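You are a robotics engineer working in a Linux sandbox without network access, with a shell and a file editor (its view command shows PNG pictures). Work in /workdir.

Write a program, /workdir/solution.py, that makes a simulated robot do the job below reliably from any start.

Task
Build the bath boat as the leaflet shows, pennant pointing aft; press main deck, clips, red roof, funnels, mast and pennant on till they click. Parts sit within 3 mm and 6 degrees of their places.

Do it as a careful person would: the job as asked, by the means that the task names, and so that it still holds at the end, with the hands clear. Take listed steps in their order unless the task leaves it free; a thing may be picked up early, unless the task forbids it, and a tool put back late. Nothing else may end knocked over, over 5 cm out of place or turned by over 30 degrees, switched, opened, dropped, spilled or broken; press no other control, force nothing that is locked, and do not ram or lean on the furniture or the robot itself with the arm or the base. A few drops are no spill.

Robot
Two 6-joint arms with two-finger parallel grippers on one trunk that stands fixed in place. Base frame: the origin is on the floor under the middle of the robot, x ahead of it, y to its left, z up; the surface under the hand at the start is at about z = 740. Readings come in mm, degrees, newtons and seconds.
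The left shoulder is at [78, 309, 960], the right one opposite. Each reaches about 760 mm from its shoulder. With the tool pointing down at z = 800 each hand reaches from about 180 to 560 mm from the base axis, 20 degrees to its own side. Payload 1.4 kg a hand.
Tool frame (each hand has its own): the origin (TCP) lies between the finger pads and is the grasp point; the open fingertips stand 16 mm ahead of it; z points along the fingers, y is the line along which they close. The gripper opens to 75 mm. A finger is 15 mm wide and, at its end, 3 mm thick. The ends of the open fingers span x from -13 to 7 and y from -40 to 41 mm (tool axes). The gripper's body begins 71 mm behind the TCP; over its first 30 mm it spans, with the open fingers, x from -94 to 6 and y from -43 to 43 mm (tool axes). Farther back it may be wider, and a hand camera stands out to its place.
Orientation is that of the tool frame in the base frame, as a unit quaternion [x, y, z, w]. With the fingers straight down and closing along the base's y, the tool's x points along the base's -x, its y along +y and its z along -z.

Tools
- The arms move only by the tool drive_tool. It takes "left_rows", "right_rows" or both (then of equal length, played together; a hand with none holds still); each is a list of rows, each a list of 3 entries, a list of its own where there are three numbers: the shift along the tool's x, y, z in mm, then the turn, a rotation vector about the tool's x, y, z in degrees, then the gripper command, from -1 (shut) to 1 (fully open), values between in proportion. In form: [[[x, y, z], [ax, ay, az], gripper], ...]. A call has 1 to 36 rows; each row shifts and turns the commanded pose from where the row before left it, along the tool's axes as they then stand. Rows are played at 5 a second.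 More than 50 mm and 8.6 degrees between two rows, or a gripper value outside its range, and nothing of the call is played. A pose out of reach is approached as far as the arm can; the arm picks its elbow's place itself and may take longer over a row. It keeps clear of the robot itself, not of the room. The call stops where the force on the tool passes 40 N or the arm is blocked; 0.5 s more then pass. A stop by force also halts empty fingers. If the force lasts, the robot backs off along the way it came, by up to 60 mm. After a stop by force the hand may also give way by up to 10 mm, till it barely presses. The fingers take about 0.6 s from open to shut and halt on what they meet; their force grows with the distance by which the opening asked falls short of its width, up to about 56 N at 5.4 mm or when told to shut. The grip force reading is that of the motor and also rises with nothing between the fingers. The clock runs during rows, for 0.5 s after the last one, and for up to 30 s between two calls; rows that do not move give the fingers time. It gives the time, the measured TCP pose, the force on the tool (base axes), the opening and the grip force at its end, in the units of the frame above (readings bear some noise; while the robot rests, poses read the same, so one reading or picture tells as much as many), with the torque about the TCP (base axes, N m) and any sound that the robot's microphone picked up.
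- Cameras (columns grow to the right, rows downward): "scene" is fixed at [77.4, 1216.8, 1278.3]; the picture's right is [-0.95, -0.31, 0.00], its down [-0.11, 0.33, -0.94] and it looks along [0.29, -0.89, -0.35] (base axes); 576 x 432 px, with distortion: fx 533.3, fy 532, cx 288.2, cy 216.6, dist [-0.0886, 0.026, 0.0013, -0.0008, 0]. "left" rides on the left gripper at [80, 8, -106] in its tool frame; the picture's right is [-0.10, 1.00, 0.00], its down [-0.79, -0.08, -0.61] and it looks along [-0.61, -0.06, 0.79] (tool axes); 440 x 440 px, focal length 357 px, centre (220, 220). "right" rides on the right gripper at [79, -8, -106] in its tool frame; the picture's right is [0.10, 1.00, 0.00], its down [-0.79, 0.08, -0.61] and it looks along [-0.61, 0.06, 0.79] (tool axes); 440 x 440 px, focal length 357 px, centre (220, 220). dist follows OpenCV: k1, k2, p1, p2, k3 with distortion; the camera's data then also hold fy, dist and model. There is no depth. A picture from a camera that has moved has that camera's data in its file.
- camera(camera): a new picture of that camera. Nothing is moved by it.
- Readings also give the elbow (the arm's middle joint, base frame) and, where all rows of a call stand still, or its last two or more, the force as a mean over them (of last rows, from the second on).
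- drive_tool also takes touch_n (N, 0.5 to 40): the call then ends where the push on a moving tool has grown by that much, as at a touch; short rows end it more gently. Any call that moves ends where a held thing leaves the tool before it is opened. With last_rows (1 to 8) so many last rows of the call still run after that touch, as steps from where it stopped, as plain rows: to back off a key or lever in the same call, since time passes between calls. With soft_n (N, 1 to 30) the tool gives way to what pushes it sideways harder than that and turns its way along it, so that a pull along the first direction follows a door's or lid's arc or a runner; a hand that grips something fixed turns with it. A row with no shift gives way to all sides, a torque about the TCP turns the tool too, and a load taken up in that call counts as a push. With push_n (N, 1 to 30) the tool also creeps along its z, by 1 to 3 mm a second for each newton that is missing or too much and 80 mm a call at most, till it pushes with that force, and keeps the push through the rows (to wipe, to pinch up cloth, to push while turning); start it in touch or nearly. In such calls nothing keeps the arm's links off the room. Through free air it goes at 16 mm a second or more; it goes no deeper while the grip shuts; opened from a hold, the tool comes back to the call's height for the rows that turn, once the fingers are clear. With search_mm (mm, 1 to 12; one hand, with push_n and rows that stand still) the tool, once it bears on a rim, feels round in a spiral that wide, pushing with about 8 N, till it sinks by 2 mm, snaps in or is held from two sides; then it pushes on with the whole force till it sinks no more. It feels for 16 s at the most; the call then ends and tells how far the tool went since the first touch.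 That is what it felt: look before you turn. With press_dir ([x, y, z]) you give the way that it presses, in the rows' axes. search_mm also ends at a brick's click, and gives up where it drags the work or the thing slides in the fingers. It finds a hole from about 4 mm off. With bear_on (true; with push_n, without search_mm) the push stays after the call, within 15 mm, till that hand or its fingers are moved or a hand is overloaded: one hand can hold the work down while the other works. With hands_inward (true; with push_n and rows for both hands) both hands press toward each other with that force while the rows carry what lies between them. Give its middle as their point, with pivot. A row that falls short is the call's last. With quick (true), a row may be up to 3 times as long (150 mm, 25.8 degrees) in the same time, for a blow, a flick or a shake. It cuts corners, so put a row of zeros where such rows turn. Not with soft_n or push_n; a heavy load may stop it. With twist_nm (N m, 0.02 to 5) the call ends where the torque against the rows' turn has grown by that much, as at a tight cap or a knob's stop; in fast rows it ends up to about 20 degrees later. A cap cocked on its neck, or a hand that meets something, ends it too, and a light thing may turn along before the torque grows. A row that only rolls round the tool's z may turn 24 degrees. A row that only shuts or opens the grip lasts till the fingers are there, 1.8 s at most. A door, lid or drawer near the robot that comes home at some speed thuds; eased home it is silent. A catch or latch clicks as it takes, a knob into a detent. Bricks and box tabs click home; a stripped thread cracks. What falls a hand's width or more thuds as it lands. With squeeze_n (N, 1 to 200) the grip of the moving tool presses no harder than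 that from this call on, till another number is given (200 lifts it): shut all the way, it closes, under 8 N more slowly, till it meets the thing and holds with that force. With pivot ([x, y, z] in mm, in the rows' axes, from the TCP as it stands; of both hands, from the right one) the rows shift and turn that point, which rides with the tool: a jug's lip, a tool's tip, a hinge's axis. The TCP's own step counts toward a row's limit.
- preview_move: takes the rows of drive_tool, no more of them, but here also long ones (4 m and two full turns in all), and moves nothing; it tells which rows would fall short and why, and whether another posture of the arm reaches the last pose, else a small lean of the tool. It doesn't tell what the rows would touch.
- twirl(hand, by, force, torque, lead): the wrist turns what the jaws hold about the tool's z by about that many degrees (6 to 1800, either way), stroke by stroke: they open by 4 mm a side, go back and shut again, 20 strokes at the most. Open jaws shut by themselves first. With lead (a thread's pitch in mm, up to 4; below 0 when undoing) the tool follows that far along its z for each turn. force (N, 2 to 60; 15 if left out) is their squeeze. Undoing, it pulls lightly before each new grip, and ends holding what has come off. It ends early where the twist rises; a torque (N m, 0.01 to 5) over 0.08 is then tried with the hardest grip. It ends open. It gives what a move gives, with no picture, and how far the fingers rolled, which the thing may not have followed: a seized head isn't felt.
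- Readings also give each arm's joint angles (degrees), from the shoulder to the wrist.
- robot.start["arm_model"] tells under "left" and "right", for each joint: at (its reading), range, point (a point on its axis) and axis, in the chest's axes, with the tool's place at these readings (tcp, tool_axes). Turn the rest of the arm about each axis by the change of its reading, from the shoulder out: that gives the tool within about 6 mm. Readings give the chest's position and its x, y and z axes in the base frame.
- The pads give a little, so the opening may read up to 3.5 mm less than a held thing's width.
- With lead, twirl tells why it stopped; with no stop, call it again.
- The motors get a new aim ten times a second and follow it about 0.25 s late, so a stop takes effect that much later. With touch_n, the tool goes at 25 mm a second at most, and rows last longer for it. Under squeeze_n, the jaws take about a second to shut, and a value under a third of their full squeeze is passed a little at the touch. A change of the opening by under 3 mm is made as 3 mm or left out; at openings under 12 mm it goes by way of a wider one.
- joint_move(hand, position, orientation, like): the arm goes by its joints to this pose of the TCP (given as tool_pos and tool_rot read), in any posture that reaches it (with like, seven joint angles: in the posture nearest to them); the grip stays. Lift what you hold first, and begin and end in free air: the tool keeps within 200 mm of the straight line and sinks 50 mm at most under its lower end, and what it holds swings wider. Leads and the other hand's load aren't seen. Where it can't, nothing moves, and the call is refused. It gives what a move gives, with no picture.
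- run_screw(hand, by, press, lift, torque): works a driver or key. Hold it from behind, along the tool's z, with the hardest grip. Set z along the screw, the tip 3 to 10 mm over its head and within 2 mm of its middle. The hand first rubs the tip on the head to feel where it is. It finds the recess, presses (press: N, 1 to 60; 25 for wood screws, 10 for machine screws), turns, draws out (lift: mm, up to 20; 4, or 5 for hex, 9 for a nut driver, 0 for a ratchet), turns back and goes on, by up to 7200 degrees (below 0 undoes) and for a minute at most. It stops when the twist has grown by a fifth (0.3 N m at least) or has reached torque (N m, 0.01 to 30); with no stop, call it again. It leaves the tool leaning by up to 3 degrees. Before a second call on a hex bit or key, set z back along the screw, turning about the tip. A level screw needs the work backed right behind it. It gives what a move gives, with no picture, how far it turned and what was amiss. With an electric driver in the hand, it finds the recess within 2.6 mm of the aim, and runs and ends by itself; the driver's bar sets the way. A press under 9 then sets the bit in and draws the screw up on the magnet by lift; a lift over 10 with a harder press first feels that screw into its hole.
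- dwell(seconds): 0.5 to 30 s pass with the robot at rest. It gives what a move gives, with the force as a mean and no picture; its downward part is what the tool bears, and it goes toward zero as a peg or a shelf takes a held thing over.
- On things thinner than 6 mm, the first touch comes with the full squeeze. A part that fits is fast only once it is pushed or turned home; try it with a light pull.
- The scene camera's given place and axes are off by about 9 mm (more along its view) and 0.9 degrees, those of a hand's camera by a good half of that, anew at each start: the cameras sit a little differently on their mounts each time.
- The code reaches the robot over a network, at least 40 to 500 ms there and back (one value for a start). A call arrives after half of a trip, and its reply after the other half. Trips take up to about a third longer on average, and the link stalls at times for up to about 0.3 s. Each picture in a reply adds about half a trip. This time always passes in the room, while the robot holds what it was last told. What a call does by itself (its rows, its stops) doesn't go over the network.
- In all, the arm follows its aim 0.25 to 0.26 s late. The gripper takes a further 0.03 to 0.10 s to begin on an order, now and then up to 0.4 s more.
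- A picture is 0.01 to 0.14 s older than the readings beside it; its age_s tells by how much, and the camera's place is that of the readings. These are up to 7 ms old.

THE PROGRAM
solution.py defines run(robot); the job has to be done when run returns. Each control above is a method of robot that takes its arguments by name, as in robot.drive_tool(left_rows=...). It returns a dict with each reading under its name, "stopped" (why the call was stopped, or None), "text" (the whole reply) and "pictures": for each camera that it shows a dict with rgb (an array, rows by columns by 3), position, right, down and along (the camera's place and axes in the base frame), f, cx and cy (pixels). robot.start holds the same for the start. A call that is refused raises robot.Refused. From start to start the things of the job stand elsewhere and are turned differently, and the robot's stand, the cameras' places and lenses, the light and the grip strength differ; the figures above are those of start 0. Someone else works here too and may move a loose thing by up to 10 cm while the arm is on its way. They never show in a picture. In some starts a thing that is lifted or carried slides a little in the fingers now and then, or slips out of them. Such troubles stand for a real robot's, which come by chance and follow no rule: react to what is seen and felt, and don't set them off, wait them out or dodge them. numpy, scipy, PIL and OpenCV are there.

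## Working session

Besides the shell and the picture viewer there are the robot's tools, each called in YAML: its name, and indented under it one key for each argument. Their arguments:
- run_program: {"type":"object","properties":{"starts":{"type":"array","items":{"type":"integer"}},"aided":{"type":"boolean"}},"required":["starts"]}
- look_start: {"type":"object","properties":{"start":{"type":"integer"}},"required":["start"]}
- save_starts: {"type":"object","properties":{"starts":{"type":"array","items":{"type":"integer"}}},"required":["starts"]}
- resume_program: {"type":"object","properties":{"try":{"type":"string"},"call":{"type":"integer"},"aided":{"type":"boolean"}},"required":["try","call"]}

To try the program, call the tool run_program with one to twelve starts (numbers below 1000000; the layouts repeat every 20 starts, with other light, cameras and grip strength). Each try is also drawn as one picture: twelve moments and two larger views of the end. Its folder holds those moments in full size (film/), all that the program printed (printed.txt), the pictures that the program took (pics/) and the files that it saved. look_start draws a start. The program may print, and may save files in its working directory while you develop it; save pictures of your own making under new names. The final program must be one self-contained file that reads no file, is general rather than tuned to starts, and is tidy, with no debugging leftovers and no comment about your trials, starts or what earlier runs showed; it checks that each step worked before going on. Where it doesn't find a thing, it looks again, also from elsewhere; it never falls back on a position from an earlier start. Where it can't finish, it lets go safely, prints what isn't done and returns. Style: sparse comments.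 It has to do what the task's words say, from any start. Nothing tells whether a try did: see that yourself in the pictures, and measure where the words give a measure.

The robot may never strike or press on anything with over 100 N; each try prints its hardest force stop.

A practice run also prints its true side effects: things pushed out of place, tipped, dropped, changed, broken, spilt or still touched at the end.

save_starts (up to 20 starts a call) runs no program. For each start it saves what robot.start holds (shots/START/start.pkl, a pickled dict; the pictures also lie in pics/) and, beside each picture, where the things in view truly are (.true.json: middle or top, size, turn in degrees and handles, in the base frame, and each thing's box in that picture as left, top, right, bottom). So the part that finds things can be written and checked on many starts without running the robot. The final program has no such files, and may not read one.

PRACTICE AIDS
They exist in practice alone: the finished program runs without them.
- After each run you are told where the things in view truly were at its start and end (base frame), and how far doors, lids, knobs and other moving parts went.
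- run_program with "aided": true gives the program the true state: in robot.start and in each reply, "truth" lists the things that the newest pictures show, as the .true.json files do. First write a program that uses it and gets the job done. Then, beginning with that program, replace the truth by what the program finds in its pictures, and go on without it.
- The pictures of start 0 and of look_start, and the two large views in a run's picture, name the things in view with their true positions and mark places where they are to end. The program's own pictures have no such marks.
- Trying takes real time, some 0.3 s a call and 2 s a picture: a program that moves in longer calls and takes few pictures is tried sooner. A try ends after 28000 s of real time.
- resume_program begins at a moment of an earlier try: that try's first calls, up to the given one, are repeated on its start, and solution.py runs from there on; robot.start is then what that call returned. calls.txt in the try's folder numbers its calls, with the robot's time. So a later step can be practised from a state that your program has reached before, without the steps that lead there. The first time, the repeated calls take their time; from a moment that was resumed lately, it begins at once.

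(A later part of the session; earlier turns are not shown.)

run_program:
  starts: [0,2,3,4,6,7]
  aided: true

```text
start 0: the program ran to its end; ended at 975 s after 735 calls; force stops 0; side effects: none; picture: runs/023_start0/film.png
truly, at the start (base frame, mm): boat hull middle [522.0, 53.0, 762.0], turned -91.0 degrees; ballast weight middle [423.0, 450.0, 755.0], turned -90.0 degrees; clockwork motor middle [423.0, 365.0, 757.0], turned -90.0 degrees; paddle wheel middle [450.0, 272.0, 775.0], turned -90.0 degrees; saloon cabin middle [500.0, 450.0, 760.0], turned -90.0 degrees; sun deck middle [645.0, -170.0, 757.0], turned -90.0 degrees; wheelhouse middle [645.0, -265.0, 758.0], turned -90.0 degrees; life ring middle [570.0, -340.0, 749.0], turned -90.0 degrees; funnel crown middle [495.0, -150.0, 752.0], turned -90.0 degrees; funnel crown middle [495.0, -210.0, 752.0], turned -90.0 degrees; blue sailor middle [423.0, -330.0, 767.0], turned -90.0 degrees; green sailor middle [423.0, -160.0, 767.0], turned -90.0 degrees; orange sailor middle [423.0, -245.0, 767.0], turned -90.0 degrees; boat deck middle [627.0, 363.0, 755.0], turned -90.0 degrees; axle clip middle [530.0, 385.0, 756.0], turned -90.0 degrees; axle clip middle [530.0, 325.0, 756.0], turned -90.0 degrees
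truly, at the end (base frame, mm): boat hull middle [355.0, 48.0, 762.0], turned -89.0 degrees; paddle wheel middle [352.0, 175.0, 770.0], turned -89.0 degrees; saloon cabin middle [355.0, 59.0, 794.0], turned -89.0 degrees; sun deck middle [355.0, 60.0, 816.0], turned -89.0 degrees; wheelhouse middle [355.0, 40.0, 829.0], turned -90.0 degrees; life ring middle [355.0, 82.0, 820.0], turned -94.0 degrees; funnel crown middle [495.0, -150.0, 752.0], turned -90.0 degrees; blue sailor middle [326.0, 124.0, 801.0], turned -88.0 degrees; green sailor middle [382.0, 125.0, 801.0], turned -88.0 degrees; boat deck middle [356.0, 27.0, 785.0], turned -89.0 degrees; axle clip middle [393.0, 176.0, 784.0], turned -88.0 degrees; axle clip middle [313.0, 175.0, 784.0], turned -89.0 degrees; wheelhouse roof middle [355.0, 40.0, 843.0], turned -90.0 degrees; funnel middle [328.0, -7.0, 812.0], turned -89.0 degrees; mast middle [358.0, -71.0, 821.0], turned -89.0 degrees; pennant middle [472.0, -331.0, 750.0], turned -14.0 degrees
57 slip motor [ 0.3 -0.  -0.5  0.1  4.1  0. ]
175 slip clip [ 0.9 -0.2 -0.3 -0.4  7.4 -0.3]
191 off port clip [ 0.4 -2.   1.3 -8.2 -1.4 -0.5]
303 Trouble: the life ring is not held as it should be
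308 moved ['life ring 9[-5.5  5.9 -0.5]']
312 moved ['life ring 9[-33.1  32.2   0.3]']
314 Trouble: the fingers missed the life ring
435 slip green sailor [-2.6 -0.   1.1  0.5 -1.2 -0.2]
672 Trouble: the pennant does not go in
675 moved ['pennant 18[-11.6 -10.6  -1. ]']
675 Trouble: the pennant is not where it was
678 Trouble: there is no way to grip the pennant
702 moved ['pennant 18[ 10.3   0.8   0.3]']
702 Trouble: the pennant is not where it was
709 Trouble: the fingers missed the pennant
713 Trouble: there is no way to grip the pennant
named 18 calls 735 looks 214 real 1466 cpu 191

start 2: the program ran to its end; ended at 875 s after 693 calls; force stops 0; side effects: none; picture: runs/023_start2/film.png
truly, at the start (base frame, mm): boat hull middle [567.0, 56.0, 762.0], turned -96.0 degrees; ballast weight middle [423.0, 450.0, 755.0], turned -90.0 degrees; clockwork motor middle [423.0, 365.0, 757.0], turned -90.0 degrees; paddle wheel middle [450.0, 272.0, 775.0], turned -90.0 degrees; saloon cabin middle [500.0, 450.0, 760.0], turned -90.0 degrees; sun deck middle [645.0, -170.0, 757.0], turned -90.0 degrees; wheelhouse middle [645.0, -265.0, 758.0], turned -90.0 degrees; life ring middle [570.0, -340.0, 749.0], turned -90.0 degrees; funnel crown middle [495.0, -150.0, 752.0], turned -90.0 degrees; funnel crown middle [495.0, -210.0, 752.0], turned -90.0 degrees; green sailor middle [423.0, -160.0, 767.0], turned -90.0 degrees; orange sailor middle [423.0, -245.0, 767.0], turned -90.0 degrees; boat deck middle [627.0, 363.0, 755.0], turned -90.0 degrees; axle clip middle [530.0, 385.0, 756.0], turned -90.0 degrees; axle clip middle [530.0, 325.0, 756.0], turned -90.0 degrees; wheelhouse roof middle [645.0, -340.0, 751.0], turned -90.0 degrees
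truly, at the end (base frame, mm): boat hull middle [369.0, 51.0, 762.0], turned -89.0 degrees; paddle wheel middle [367.0, 178.0, 770.0], turned -89.0 degrees; saloon cabin middle [368.0, 62.0, 794.0], turned -89.0 degrees; sun deck middle [369.0, 62.0, 816.0], turned -89.0 degrees; life ring middle [369.0, 84.0, 820.0], turned -89.0 degrees; blue sailor middle [339.0, 126.0, 801.0], turned -89.0 degrees; green sailor middle [395.0, 127.0, 801.0], turned -89.0 degrees; boat deck middle [369.0, 30.0, 785.0], turned -89.0 degrees; axle clip middle [326.0, 177.0, 784.0], turned -89.0 degrees; deck tray middle [535.0, 365.0, 763.0], turned -90.0 degrees; funnel tray middle [535.0, -245.0, 747.0], turned -90.0 degrees
294 Trouble: the life ring is not held as it should be
418 slip green sailor [-2.4  0.   1.4  0.1 -1.3 -0. ]
693 The boat is built.
named 21 calls 693 looks 194 real 1350 cpu 149

start 3: the program ran to its end; ended at 820 s after 666 calls; force stops 0; side effects: none; picture: runs/023_start3/film.png
truly, at the start (base frame, mm): boat hull middle [534.0, 57.0, 762.0], turned -90.0 degrees; ballast weight middle [423.0, 450.0, 755.0], turned -90.0 degrees; clockwork motor middle [423.0, 365.0, 757.0], turned -90.0 degrees; paddle wheel middle [450.0, 272.0, 775.0], turned -90.0 degrees; saloon cabin middle [500.0, 450.0, 760.0], turned -90.0 degrees; sun deck middle [645.0, -170.0, 757.0], turned -90.0 degrees; wheelhouse middle [645.0, -265.0, 758.0], turned -90.0 degrees; life ring middle [570.0, -340.0, 749.0], turned -90.0 degrees; funnel crown middle [495.0, -150.0, 752.0], turned -90.0 degrees; funnel crown middle [495.0, -210.0, 752.0], turned -90.0 degrees; blue sailor middle [423.0, -330.0, 767.0], turned -90.0 degrees; green sailor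 middle [423.0, -160.0, 767.0], turned -90.0 degrees; orange sailor middle [423.0, -245.0, 767.0], turned -90.0 degrees; boat deck middle [627.0, 363.0, 755.0], turned -90.0 degrees; axle clip middle [530.0, 385.0, 756.0], turned -90.0 degrees; axle clip middle [530.0, 325.0, 756.0], turned -90.0 degrees
truly, at the end (base frame, mm): boat hull middle [361.0, 38.0, 762.0], turned -90.0 degrees; paddle wheel middle [361.0, 165.0, 770.0], turned -89.0 degrees; saloon cabin middle [361.0, 48.0, 794.0], turned -89.0 degrees; sun deck middle [362.0, 48.0, 816.0], turned -89.0 degrees; life ring middle [361.0, 71.0, 820.0], turned -89.0 degrees; funnel crown middle [494.0, -152.0, 752.0], turned -90.0 degrees; funnel crown middle [494.0, -212.0, 752.0], turned -90.0 degrees; blue sailor middle [332.0, 113.0, 801.0], turned -89.0 degrees; green sailor middle [388.0, 114.0, 801.0], turned -89.0 degrees; orange sailor middle [362.0, -48.0, 801.0], turned -89.0 degrees; boat deck middle [361.0, 17.0, 785.0], turned -89.0 degrees; axle clip middle [400.0, 166.0, 784.0], turned -89.0 degrees; axle clip middle [320.0, 165.0, 784.0], turned -89.0 degrees; wheelhouse roof middle [362.0, 29.0, 843.0], turned -90.0 degrees; funnel middle [333.0, -17.0, 812.0], turned -90.0 degrees; funnel middle [389.0, -16.0, 812.0], turned -90.0 degrees
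397 slip green sailor [-2.7  0.1  0.9  0.4 -1.3 -0.1]
632 Trouble: the pennant does not go in
634 moved ['pennant 18[  3.5 -14.4  -4.9]']
634 Trouble: the pennant is not where it was
637 Trouble: there is no way to grip the pennant
642 Trouble: there is no way to grip the pennant
653 Trouble: the fingers missed the pennant
655 moved ['pennant 18[ 8.3 -2.8  1.8]']
655 Trouble: the pennant is not where it was
665 Trouble: the fingers missed the pennant
666 Not fitted: pennant, port crown, starboard crown
named 18 calls 666 looks 182 real 1184 cpu 121

start 4: the program ran to its end; ended at 1168 s after 857 calls; force stops 0; side effects: none; picture: runs/023_start4/film.png
truly, at the start (base frame, mm): boat hull middle [525.0, 50.0, 762.0], turned -91.0 degrees; ballast weight middle [423.0, 450.0, 755.0], turned -90.0 degrees; clockwork motor middle [423.0, 365.0, 757.0], turned -90.0 degrees; paddle wheel middle [450.0, 272.0, 775.0], turned -90.0 degrees; saloon cabin middle [500.0, 450.0, 760.0], turned -90.0 degrees; sun deck middle [645.0, -170.0, 757.0], turned -90.0 degrees; wheelhouse middle [645.0, -265.0, 758.0], turned -90.0 degrees; life ring middle [570.0, -340.0, 749.0], turned -90.0 degrees; funnel crown middle [495.0, -150.0, 752.0], turned -90.0 degrees; funnel crown middle [495.0, -210.0, 752.0], turned -90.0 degrees; blue sailor middle [423.0, -330.0, 767.0], turned -90.0 degrees; green sailor middle [423.0, -160.0, 767.0], turned -90.0 degrees; orange sailor middle [423.0, -245.0, 767.0], turned -90.0 degrees; boat deck middle [627.0, 363.0, 755.0], turned -90.0 degrees; axle clip middle [530.0, 385.0, 756.0], turned -90.0 degrees; axle clip middle [530.0, 325.0, 756.0], turned -90.0 degrees
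truly, at the end (base frame, mm): boat hull middle [358.0, 46.0, 762.0], turned -91.0 degrees; paddle wheel middle [360.0, 173.0, 770.0], turned -91.0 degrees; saloon cabin middle [359.0, 56.0, 794.0], turned -91.0 degrees; sun deck middle [359.0, 56.0, 816.0], turned -91.0 degrees; wheelhouse middle [359.0, 37.0, 829.0], turned -91.0 degrees; funnel crown middle [495.0, -150.0, 752.0], turned -90.0 degrees; funnel crown middle [495.0, -210.0, 752.0], turned -90.0 degrees; blue sailor middle [331.0, 122.0, 801.0], turned -91.0 degrees; green sailor middle [387.0, 122.0, 801.0], turned -88.0 degrees; orange sailor middle [357.0, -40.0, 801.0], turned -91.0 degrees; boat deck middle [358.0, 25.0, 785.0], turned -91.0 degrees; axle clip middle [320.0, 174.0, 784.0], turned -91.0 degrees; wheelhouse roof middle [359.0, 37.0, 843.0], turned -91.0 degrees; funnel middle [329.0, -8.0, 812.0], turned -91.0 degrees; funnel middle [385.0, -9.0, 812.0], turned -91.0 degrees; mast middle [356.0, -74.0, 821.0], turned -90.0 degrees
188 Trouble: the port clip does not sit right
228 Trouble: the port clip does not sit right
684 Trouble: the pennant does not go in
762 Trouble: the pennant does not go in
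769 Trouble: the fingers missed the pennant
836 Trouble: the pennant does not go in
846 Trouble: the fingers missed the pennant
848 moved ['pennant 18[10.7  8.8 -0.9]']
848 Trouble: the pennant is not where it was
856 Trouble: the fingers missed the pennant
857 Not fitted: pennant, port crown, starboard crown
named 18 calls 857 looks 221 real 1709 cpu 138

start 6: the program ran to its end; ended at 922 s after 655 calls; force stops 0; side effects: none; picture: runs/023_start6/film.png
truly, at the start (base frame, mm): boat hull middle [512.0, 48.0, 762.0], turned -91.0 degrees; clockwork motor middle [429.0, 361.0, 757.0], turned -89.0 degrees; paddle wheel middle [457.0, 269.0, 775.0], turned -89.0 degrees; saloon cabin middle [505.0, 447.0, 760.0], turned -89.0 degrees; sun deck middle [658.0, -171.0, 757.0], turned -89.0 degrees; wheelhouse middle [659.0, -266.0, 758.0], turned -89.0 degrees; life ring middle [585.0, -342.0, 749.0], turned -89.0 degrees; funnel crown middle [508.0, -153.0, 752.0], turned -89.0 degrees; funnel crown middle [509.0, -213.0, 752.0], turned -89.0 degrees; blue sailor middle [438.0, -334.0, 767.0], turned -89.0 degrees; green sailor middle [436.0, -164.0, 767.0], turned -89.0 degrees; orange sailor middle [437.0, -249.0, 767.0], turned -89.0 degrees; boat deck middle [633.0, 362.0, 755.0], turned -89.0 degrees; axle clip middle [536.0, 382.0, 756.0], turned -89.0 degrees; axle clip middle [537.0, 322.0, 756.0], turned -89.0 degrees; wheelhouse roof middle [660.0, -341.0, 751.0], turned -89.0 degrees
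truly, at the end (base frame, mm): boat hull middle [363.0, 51.0, 762.0], turned -89.0 degrees; paddle wheel middle [361.0, 178.0, 770.0], turned -89.0 degrees; saloon cabin middle [364.0, 62.0, 794.0], turned -89.0 degrees; sun deck middle [364.0, 63.0, 816.0], turned -89.0 degrees; wheelhouse middle [364.0, 43.0, 829.0], turned -89.0 degrees; life ring middle [364.0, 85.0, 820.0], turned -88.0 degrees; funnel crown middle [336.0, -4.0, 842.0], turned -88.0 degrees; funnel crown middle [392.0, -4.0, 842.0], turned -88.0 degrees; blue sailor middle [335.0, 127.0, 801.0], turned -89.0 degrees; green sailor middle [391.0, 127.0, 801.0], turned -88.0 degrees; boat deck middle [363.0, 30.0, 785.0], turned -90.0 degrees; axle clip middle [322.0, 178.0, 784.0], turned -90.0 degrees; axle clip middle [402.0, 179.0, 784.0], turned -89.0 degrees; wheelhouse roof middle [364.0, 43.0, 843.0], turned -89.0 degrees; funnel middle [392.0, -3.0, 812.0], turned -89.0 degrees; deck tray middle [541.0, 362.0, 763.0], turned -89.0 degrees
59 slip motor [-1.8 -0.1  0.7 -0.   2.4  0.2]
429 slip green sailor [-1.8  0.   1.7  0.1 -1.8 -0. ]
655 The boat is built.
named 21 calls 655 looks 197 real 1358 cpu 161

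start 7: the program ran to its end; ended at 473 s after 246 calls; force stops 1, the hardest at 40 N; side effects: none; picture: runs/023_start7/film.png
truly, at the start (base frame, mm): boat hull middle [527.0, 59.0, 762.0], turned -89.0 degrees; ballast weight middle [429.0, 446.0, 755.0], turned -91.0 degrees; clockwork motor middle [427.0, 361.0, 757.0], turned -91.0 degrees; paddle wheel middle [453.0, 268.0, 775.0], turned -91.0 degrees; saloon cabin middle [506.0, 444.0, 760.0], turned -91.0 degrees; sun deck middle [641.0, -178.0, 757.0], turned -91.0 degrees; wheelhouse middle [639.0, -273.0, 758.0], turned -91.0 degrees; life ring middle [563.0, -347.0, 749.0], turned -91.0 degrees; funnel crown middle [491.0, -156.0, 752.0], turned -91.0 degrees; funnel crown middle [490.0, -216.0, 752.0], turned -91.0 degrees; blue sailor middle [416.0, -335.0, 767.0], turned -91.0 degrees; green sailor middle [419.0, -164.0, 767.0], turned -91.0 degrees; orange sailor middle [418.0, -250.0, 767.0], turned -91.0 degrees; boat deck middle [632.0, 356.0, 755.0], turned -91.0 degrees; axle clip middle [535.0, 379.0, 756.0], turned -91.0 degrees; axle clip middle [534.0, 319.0, 756.0], turned -91.0 degrees
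truly, at the end (base frame, mm): boat hull middle [364.0, 49.0, 762.0], turned -89.0 degrees; paddle wheel middle [362.0, 176.0, 770.0], turned -89.0 degrees; sun deck middle [641.0, -178.0, 757.0], turned -91.0 degrees; wheelhouse middle [639.0, -273.0, 758.0], turned -91.0 degrees; life ring middle [563.0, -347.0, 749.0], turned -91.0 degrees; funnel crown middle [491.0, -156.0, 752.0], turned -91.0 degrees; funnel crown middle [490.0, -216.0, 752.0], turned -91.0 degrees; blue sailor middle [416.0, -335.0, 767.0], turned -91.0 degrees; green sailor middle [419.0, -164.0, 767.0], turned -91.0 degrees; orange sailor middle [418.0, -250.0, 767.0], turned -91.0 degrees; boat deck middle [365.0, 28.0, 785.0], turned -89.0 degrees; axle clip middle [433.0, 181.0, 746.0], turned -73.0 degrees; axle clip middle [534.0, 319.0, 756.0], turned -91.0 degrees; wheelhouse roof middle [638.0, -348.0, 751.0], turned -91.0 degrees; funnel middle [566.0, -157.0, 778.0], turned -91.0 degrees; funnel middle [565.0, -217.0, 778.0], turned -91.0 degrees
172 stop stopped in row 3 (left hand): the force on the tool passed its limit a
184 Trouble: the port clip does not sit right
234 Trouble: the port clip does not sit right
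237 Trouble: there is no way to grip the clip
239 Trouble: there is no way to grip the clip
241 Trouble: there is no way to grip the clip
243 Trouble: there is no way to grip the clip
245 Trouble: there is no way to grip the clip
246 Not fitted: port clip, starboard clip, cabin, sun deck, life ring, wheelhouse, roof, orange sailor, green sailor, blue sailor, mast, por
named 5 calls 246 looks 76 real 611 cpu 67
```

```bash
cd /workdir; wc -l src/*.py; ls runs | tail -30
```

```text
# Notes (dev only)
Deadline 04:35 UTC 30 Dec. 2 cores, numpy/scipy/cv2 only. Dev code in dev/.
   95 src/geo.py
  442 src/job.py
   50 src/kin.py
  155 src/parts.py
  155 src/plan.py
  251 src/vis.py
  447 src/world.py
 1595 total
015_start32
015_start33
015_start34
015_start35
016_start0
016_start1
016_start2
016_start3
016_start4
016_start5
016_start6
016_start7
017_start0
018_start0
019_start0
019_start1
019_start2
020_start0
020_start2
021_start0
021_start2
021_start4
021_start6
022_start2
023_start0
023_start2
023_start3
023_start4
023_start6
023_start7
```

```bash
cd /workdir; sed -n 1,420p src/job.py
```

```text
from plan import *

OPEN, SHUT = 1.0, -1.0
BERTH = at(355, 45, TABLE, -90)
SURVEY = {'right': [(450, -330), (600, -330), (600, -190), (450, -190)],
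          'left': [(450, 430), (600, 420), (600, 290), (450, 290), (520, 80)]}
FARTHER = [(380, -80), (560, -60), (680, -250), (520, -450), (330, -420), (300, -230),
           (620, 120), (680, 350), (540, 540), (340, 500), (310, 300), (380, 120)]


class Mishap(Exception):
    pass


def grip_for(opening):
    return float(np.clip(opening / 37.5 - 1, SHUT, OPEN))


def camera_pose(picture):
    axes = np.c_[picture['right'], picture['down'], picture['along']]
    return pose(Rotation.from_matrix(axes).as_matrix(), picture['position'])


def gap_between(A, B):
    """Distance of two poses, with a degree counted as two millimetres."""
    return norm(untwist(inv(A) @ B) * [1, 1, 1, 2, 2, 2])


class Arms:
    """Moving the hands and looking with them."""

    def __init__(self, robot):
        self.robot, self.world = robot, World()
        self.hands = list(self.world.hands.values())
        self.grips = {hand: OPEN for hand in self.hands}
        self.aims, self.clicked, self.steadying, self.grasp = {}, False, None, None
        self.note(robot.start)
        for hand in self.hands:
            hand.mount = hand.given_mount = inv(hand.read) @ camera_pose(robot.start['pictures'][hand.side])

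    def note(self, reply):
        self.reply = reply
        for hand in self.hands:
            R = Rotation.from_quat(reply[hand.side + '_tool_rot']).as_matrix()
            self.world.note(hand, pose(R, reply[hand.side + '_tool_pos']))
            hand.opening = reply[hand.side + '_opening']

    def load(self, hand):
        return next((thing for thing in self.world.things if thing.parent is hand), None)

    def other(self, hand):
        return self.hands[hand is self.hands[0]]

    def call(self, control, **arguments):
        try:
            reply = getattr(self.robot, control)(**arguments)
        except self.robot.Refused as refusal:
            raise Mishap(f'refused: {refusal}')
        self.clicked |= 'snap' in reply.get('heard', '')
        return reply

    def play(self, hand, aims, grip=None, step=40, rest=0, touching=False):
        """Move through aims in straight lines, then stand still for some rows.

        In free air a move starts from the reading; after a touch it starts from where the arm was aimed."""
        grip = self.grips[hand] = self.grips[hand] if grip is None else grip
        rows, here = [], self.aims.pop(hand, hand.read)
        for aim in aims:
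            move = untwist(inv(here) @ aim)
            n = int(max(norm(move[:3]) / step, norm(move[3:]) / 8)) + 1
            shift = move[:3] / n
            for _ in range(n):
                rows.append([shift.tolist(), (move[3:] / n).tolist(), grip])
                shift = shift @ twist(move / n)[:3, :3]
            here = aim
        rows += [[[0, 0, 0], [0, 0, 0], grip]] * max(rest, not rows)
        for k in range(0, len(rows), 36):
            self.note(self.call('drive_tool', **{hand.side + '_rows': rows[k:k + 36]}))
            if self.load(hand) and hand.opening < 0.45 * self.grasp.reading - 0.5:
                self.lose(self.load(hand), 'slipped out of the fingers')
            if self.reply['stopped']:
                return False
        if touching:
            self.aims[hand] = here
        return True

    def drive(self, hand, path=(), *arguments, **options):
        return self.play(hand, [hand.reading_for(T) for T in path], *arguments, **options)

    def lose(self, thing, why):
        self.world.put(thing, TABLE_TOP, at(*thing.pose[:2, 3], TRAY, yaw_of(thing.pose)), LOOSE)
        thing.trust, thing.placed = 0.0, False
        raise Mishap(f'the {thing.kind} {why}')

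    def push(self, hand):
        return self.reply.get(hand.side + '_mean force', self.reply[hand.side + '_contact_force'])[2]

    def settle(self, hand, target, point=FINGERTIP, tolerance=0.6):
        for _ in range(5):
            miss = apply(target, point) - apply(hand.pose, point)
            if norm(untwist(inv(hand.pose) @ target)[3:]) > 1.0:
                self.drive(hand, [target])
            elif norm(miss * [1, 1, 0.4]) > tolerance:
                self.drive(hand, [pose(p=0.7 * miss) @ hand.pose])
            else:
                break
        if gap_between(hand.pose, target) > 8:
            raise Mishap(f'the {hand.side} hand is held up')

    def unsteady(self):
        hand, self.steadying = self.steadying, None
        if hand:
            self.drive(hand, [raised(hand.pose, 45)], step=12)

    def travel(self, hand, goal):
        if hand is self.steadying:
            self.unsteady()
        load = self.load(hand)
        for _ in range(3):
            path = route(self.world, hand, goal, load)
            if not load and self.grips[hand] < OPEN and path[0][2, 3] > hand.pose[2, 3] + 20:
                self.drive(hand, path[:2])
                path = route(self.world, hand, goal)
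            self.drive(hand, path, None if load else OPEN, 35 if load else 45)
            if gap_between(hand.pose, goal) < 15:
                return
            self.drive(hand, rest=4)
        raise Mishap(f'the {hand.side} arm does not get to its goal')

    def hover(self, hand, T):
        """Go to where the hand is above a pose, and above all that stands round it."""
        self.travel(hand, above(hand, raised(T, 35), ceiling(self.world, [T]), self.load(hand)))

    def park(self, hand):
        spot = np.array([300, 1.25 * BASES[hand.side][1], 930])
        if norm(hand.pose[:3, 3] - spot) > 25:
            self.travel(hand, pose(facing(0, 5), spot))

    def picture(self, hand):
        picture = self.call('camera', camera=hand.side)['pictures'][hand.side]
        self.world.note(hand, camera_pose(picture) @ inv(hand.given_mount))
        return picture['rgb']

    def look(self, hand, suspects=()):
        """Update the world from a picture; one that lacks expected things is taken again."""
        for _ in range(2):
            view = View(self.world, hand, self.picture(hand))
            view.follow_all(suspects)
            if not any(thing.trust and thing.parent is TABLE_TOP for thing in view.missed):
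                break
        view.rate()
        view.search()
        return view

    def calibrate(self, hand):
        self.drive(hand, sweep(hand.side, hand.pose, pose(facing(0, -10), (300, BASES[hand.side][1], 900))))
        shots = []
        for grip in (SHUT, 0.0, OPEN):
            self.drive(hand, grip=grip, rest=1)
            shots.append((Picture(self.picture(hand)), hand.opening))
        hand.mount, score = find_mount(hand.given_mount, shots)
        return score

    def peer(self, hand, spot, distance=270, turn=0, suspects=()):
        """Look at a spot, if the hand is free and can: the things seen."""
        T = None if self.load(hand) else viewpoint(self.world, hand, np.r_[spot, TRAY][:3], distance, turn)
        if T is None:
            return {}
        self.park(self.other(hand))
        self.travel(hand, T)
        return self.look(hand, suspects).seen

    def nearest(self, spot):
        return min(self.hands, key=lambda hand: (bool(self.load(hand)), norm(BASES[hand.side][:2] - spot[:2])))

    def find(self, thing):
        """Look for a lost thing round the place where it was last, then over the whole table."""
        x, y = thing.centre[:2] if thing.parent else (500, 0)
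        near = [(x + dx, y + dy) for dx, dy in ((0, 0), (0, 80), (0, -80), (80, 0), (-80, 0))]
        rest = sorted(SURVEY['left'] + SURVEY['right'] + FARTHER, key=lambda spot: np.hypot(spot[0] - x, spot[1] - y))
        for spot in near + rest:
            if not thing.trust:
                self.peer(self.nearest(spot), spot)
        if not thing.trust:
            raise Mishap(f'the {thing.kind} is not to be seen')

    def watch(self, hand, thing):
        """Look, and make sure that a thing is still where it was."""
        before = thing.pose
        view = self.look(hand, [thing] * (thing is not self.world.hull))
        if thing not in view.seen and thing.parent is TABLE_TOP:
            thing.trust = 0.0
        if thing not in view.seen or gap_between(before, thing.pose) > 18:
            raise Mishap(f'the {thing.kind} is not where it was')
        return view


class Builder(Arms):
    """The steps of the job."""

    def __init__(self, robot):
        super().__init__(robot)
        self.named, self.failed = {'hull': self.world.hull}, []

    def place_for(self, step):
        return self.named[step.base].pose @ at(*step.place)

    def grip(self, thing, grasp):
        hand = grasp.hand

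        def tool(lift):
            return raised(thing.pose @ grasp.hold, lift)

        self.park(self.other(hand))
        self.hover(hand, tool(0))
        self.watch(hand, thing)
        if hand.pose[2, 3] > tool(65)[2, 3]:
            self.drive(hand, [tool(45)], grip_for(grasp.opening), step=25)
            self.watch(hand, thing)
        self.drive(hand, [tool(25)], grip_for(grasp.opening), step=20, rest=1)
        self.drive(hand, [tool(0)], step=12)
        self.look(hand, [thing] * (thing is not self.world.hull))
        if thing.trust and gap_between(hand.pose, tool(0)) < 14:
            self.settle(hand, tool(0), tolerance=1.0)
            self.drive(hand, grip=SHUT, rest=4)
        if not -4.5 < hand.opening - grasp.width < 2:
            self.let_go(hand, grasp)
            raise Mishap(f'the fingers missed the {thing.kind}')
        grasp.reading = hand.opening

    def let_go(self, hand, grasp):
        self.drive(hand, grip=grip_for(grasp.opening), rest=3, touching=True)
        self.drive(hand, [raised(hand.pose, 45)], step=15)

    def choose(self, thing, goal, spins=(0,), pressing=False):
        free = [hand for hand in self.hands if not self.load(hand)]
        grasp = plan_grasp(self.world, free, thing, goal, spins, pressing, self.failed)
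        if grasp is None:
            self.peer(self.nearest(thing.centre), thing.centre, 210, 20 * (-1) ** len(self.failed), [thing])
            raise Mishap(f'there is no way to grip the {thing.kind}')
        self.failed.append(grasp)
        return grasp

    def berth(self):
        """Draw the hull to where both hands can work on it, unless it is there."""
        world, hull = self.world, self.world.hull
        self.find(hull)
        off = untwist(inv(BERTH) @ hull.pose)
        if norm(off[:2] / [45, 28]) < 1 and abs(off[5]) < 10:
            return
        self.unsteady()
        grasp = self.choose(hull, BERTH)
        hand = grasp.hand
        self.grip(hull, grasp)
        held = inv(hull.pose) @ hand.pose
        self.drive(hand, [raised(T @ held, 1) for T in (hull.pose, BERTH)], step=15, rest=1)
        T = hand.pose @ inv(held)
        world.put(hull, TABLE_TOP, at(*T[:2, 3], TABLE, yaw_of(T)), (5, 5, 0.3, 0.2, 0.2, 3))
        self.let_go(hand, grasp)
        self.hover(hand, hull.pose @ held)
        self.watch(hand, hull)
        if gap_between(BERTH, hull.pose) > 25:
            raise Mishap('the hull is not at its berth')

    def steady(self, hand):
        """Hold the bow down, so that pressing on the stern's forks does not tip the boat."""
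        def tool(lift):
            R = facing(0, 5)
            return pose(R, apply(self.named['deck'].pose, (65, 0, 4.3 + lift)) - R @ FINGERTIP)

        self.hover(hand, tool(0))
        self.watch(hand, self.world.hull)
        self.drive(hand, [tool(10)], SHUT, step=10, rest=2)
        self.steadying = hand
        self.settle(hand, tool(8), tolerance=1.5)
        self.drive(hand, [tool(-8)], step=4, rest=2, touching=True)

    def fetch(self, thing, step):
        world = self.world
        self.find(thing)
        if thing.kind == 'wheel':
            thing.local = max((thing.local @ pose(rot('y', a)) for a in range(0, 360, 60)), key=lambda T: T[2, 2])
        spins = (0,) if step.kind in SYMMETRY or 'sailor' in step.kind else (0, 30, -30, 60, -60)
        grasp = self.choose(thing, self.place_for(step), spins, step.clicks)
        hand = grasp.hand
        self.grip(thing, grasp)
        if thing.parent is TABLE_TOP:
            thing.home = thing.pose
        if thing.kind == 'wheel':
            world.stands = apply(at(*thing.home[:3, 3], yaw_of(thing.home)), CRADLE.skin)
        local, point = inv(hand.pose) @ thing.pose, apply(grasp.hold, FINGERTIP)
        R = Rotation.align_vectors([[0, 1, 0]], [local[:3, :3] @ grasp.hold[:3, 1]])[0].as_matrix() @ local[:3, :3]
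        world.put(thing, hand, hand.pose @ pose(R, apply(local, point) * [1, 0, 1] - R @ point),
                  (0.5, 0.3, 0.5, 0.8, 1.0, 0.8), hand.pose @ at(*FINGERTIP))
        self.grasp, thing.placed = grasp, False
        self.drive(hand, [raised(hand.pose, 30)], step=12)
        self.look(hand)

    def put_back(self, thing):
        hand, T = thing.parent, thing.home @ inv(thing.local)
        self.park(self.other(hand))
        self.hover(hand, T)
        self.look(hand)
        self.drive(hand, [raised(T, 20)], step=20)
        self.settle(hand, raised(T, 15), thing.local[:3, 3])
        self.drive(hand, [raised(T, -1.5)], step=4, rest=1, touching=True)
        self.world.put(thing, TABLE_TOP, thing.home, (2, 2, 0.5, 0.5, 0.5, 3))
        self.let_go(hand, self.grasp)

    def insert(self, thing, step):
        world, hand, spin = self.world, thing.parent, at(yaw=self.grasp.spin)

        def tool(lift):
            return raised(self.place_for(step) @ spin, lift) @ inv(thing.local)

        def height():
            return thing.pose[2, 3] - self.place_for(step)[2, 3]

        def check():
            if thing not in self.watch(hand, world.hull).seen or margin(hand, tool(0)) < 2:
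                self.put_back(thing)
                raise Mishap(f'the {step.name} is not held as it should be')

        aside, probe = np.eye(4), max(step.depth - 6, -3)
        if step.kind == 'clip':
            # The wheel has end play, so a clip goes down outboard of it.
            aside = pose(p=world.hull.pose[:3, 1] * 3 * np.sign(step.place[1]))
            self.steady(self.other(hand))
        else:
            self.park(self.other(hand))
        self.hover(hand, tool(step.depth))
        check()
        if height() > step.depth + 40:
            self.drive(hand, [tool(step.depth + 20)], step=20)
            check()
        self.drive(hand, [aside @ tool(step.depth + 4.5)], step=10)
        self.clicked = False
        for k in range(8):
            check()
            shift = aside @ pose(p=0.55 * np.sqrt(max(k - 1, 0)) * rot('z', 137.5 * k)[0])
            self.settle(hand, shift @ tool(step.depth + 2.2), thing.local[:3, 3], 0.5)
            seated, idle = inv(aside) @ raised(hand.pose, -height()), self.push(hand)
            self.drive(hand, [aside @ raised(seated, probe)], step=3, rest=2, touching=True)
            if self.clicked or height() + 0.15 * (self.push(hand) - idle) < step.depth - 2.5:
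                self.drive(hand, [raised(seated, probe), raised(seated, -3)], step=4, rest=2, touching=True)
                self.look(hand)
                if self.clicked or height() < min(step.depth - 2, 4.5 if step.clicks else 2.5):
                    break
            self.drive(hand, [shift @ tool(step.depth + 7)], step=5)
        else:
            self.put_back(thing)
            raise Mishap(f'the {step.name} does not go in')
        if step.clicks:
            self.press(hand, seated, self.place_for(step)[:3, 3])
        self.drive(hand, [raised(seated, -0.5)], step=5, rest=1, touching=True)
        world.put(thing, self.named[step.base], self.place_for(step) @ spin, (0.7, 0.7, 1, 0.7, 0.7, 1))
        thing.placed = True
        world.doubt(world.hull, (1.5, 1.5, 0, 0, 0, 1))
        self.let_go(hand, self.grasp)
        self.hover(hand, seated)

    def press(self, hand, seated, point):
        """Push harder and harder till it clicks, aiming so that the soft wrist still pushes straight down."""
        read = hand.reading_for(seated)
        point = apply(read @ inv(seated), point)
        for force in range(10, 50, 4):
            if self.clicked or self.push(hand) > 35:
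                break
            aims = [straining(hand.side, read, point, force, share) for share in (0.7, 0.35, 0)]
            aim = next((T for T in aims if posture(hand.side, T)[2] > 1), aims[-1])
            if not self.play(hand, [aim], step=4, rest=2, touching=True):
                break

    def sits(self, thing, step):
        place = self.place_for(step)
        T = inv(place) @ thing.pose
        turn = wrap(yaw_of(T), SYMMETRY.get(step.kind, 1))
        tilt = np.degrees(abs(T[2, 1])) if step.kind == 'wheel' else tilt_of(T)
        return norm(apply(T, thing.shape.centre) - thing.shape.centre) < 2.8 and np.hypot(turn, tilt) < 5

    def inspect(self, thing, step, hand):
        """Whether a part sits at its place; where the first picture leaves doubt, it is seen from other sides."""
        sightings = thing in self.look(hand, [thing]).seen
        for looker, turn in (hand, 0), (self.other(hand), 0), (hand, 35), (self.other(hand), -35):
            if sightings > 2 or sightings and self.sits(thing, step):
                break
            sightings += thing in self.peer(looker, thing.centre, 200, turn, [thing])
        if not sightings:
            self.lose(thing, 'is not on the boat')
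        return self.sits(thing, step)

    def fit_part(self, step):
        self.berth()
        spare = [thing for thing in self.world.things if thing.kind == step.kind and thing not in self.named.values()]
        thing = max(spare, key=lambda thing: (isinstance(thing.parent, (Hand, Thing)), thing.trust))
        if not isinstance(thing.parent, Hand):
            self.fetch(thing, step)
        hand = thing.parent
        self.insert(thing, step)
        if not (self.inspect(thing, step, hand) or self.clicked) or step.clicks and not self.clicked:
            raise Mishap(f'the {step.name} does not sit right')
        self.named[step.name] = thing

    def persist(self, action, *arguments):
        self.failed = []
        for _ in range(7):
            try:
                action(*arguments)
                return True
            except (Mishap, np.linalg.LinAlgError) as mishap:
                print('Trouble:', mishap)
                self.unsteady()
        return False

    def survey(self):
        for side, spots in SURVEY.items():
            for spot in spots:
                self.peer(self.world.hands[side], spot)

    def clear_hands(self):
```

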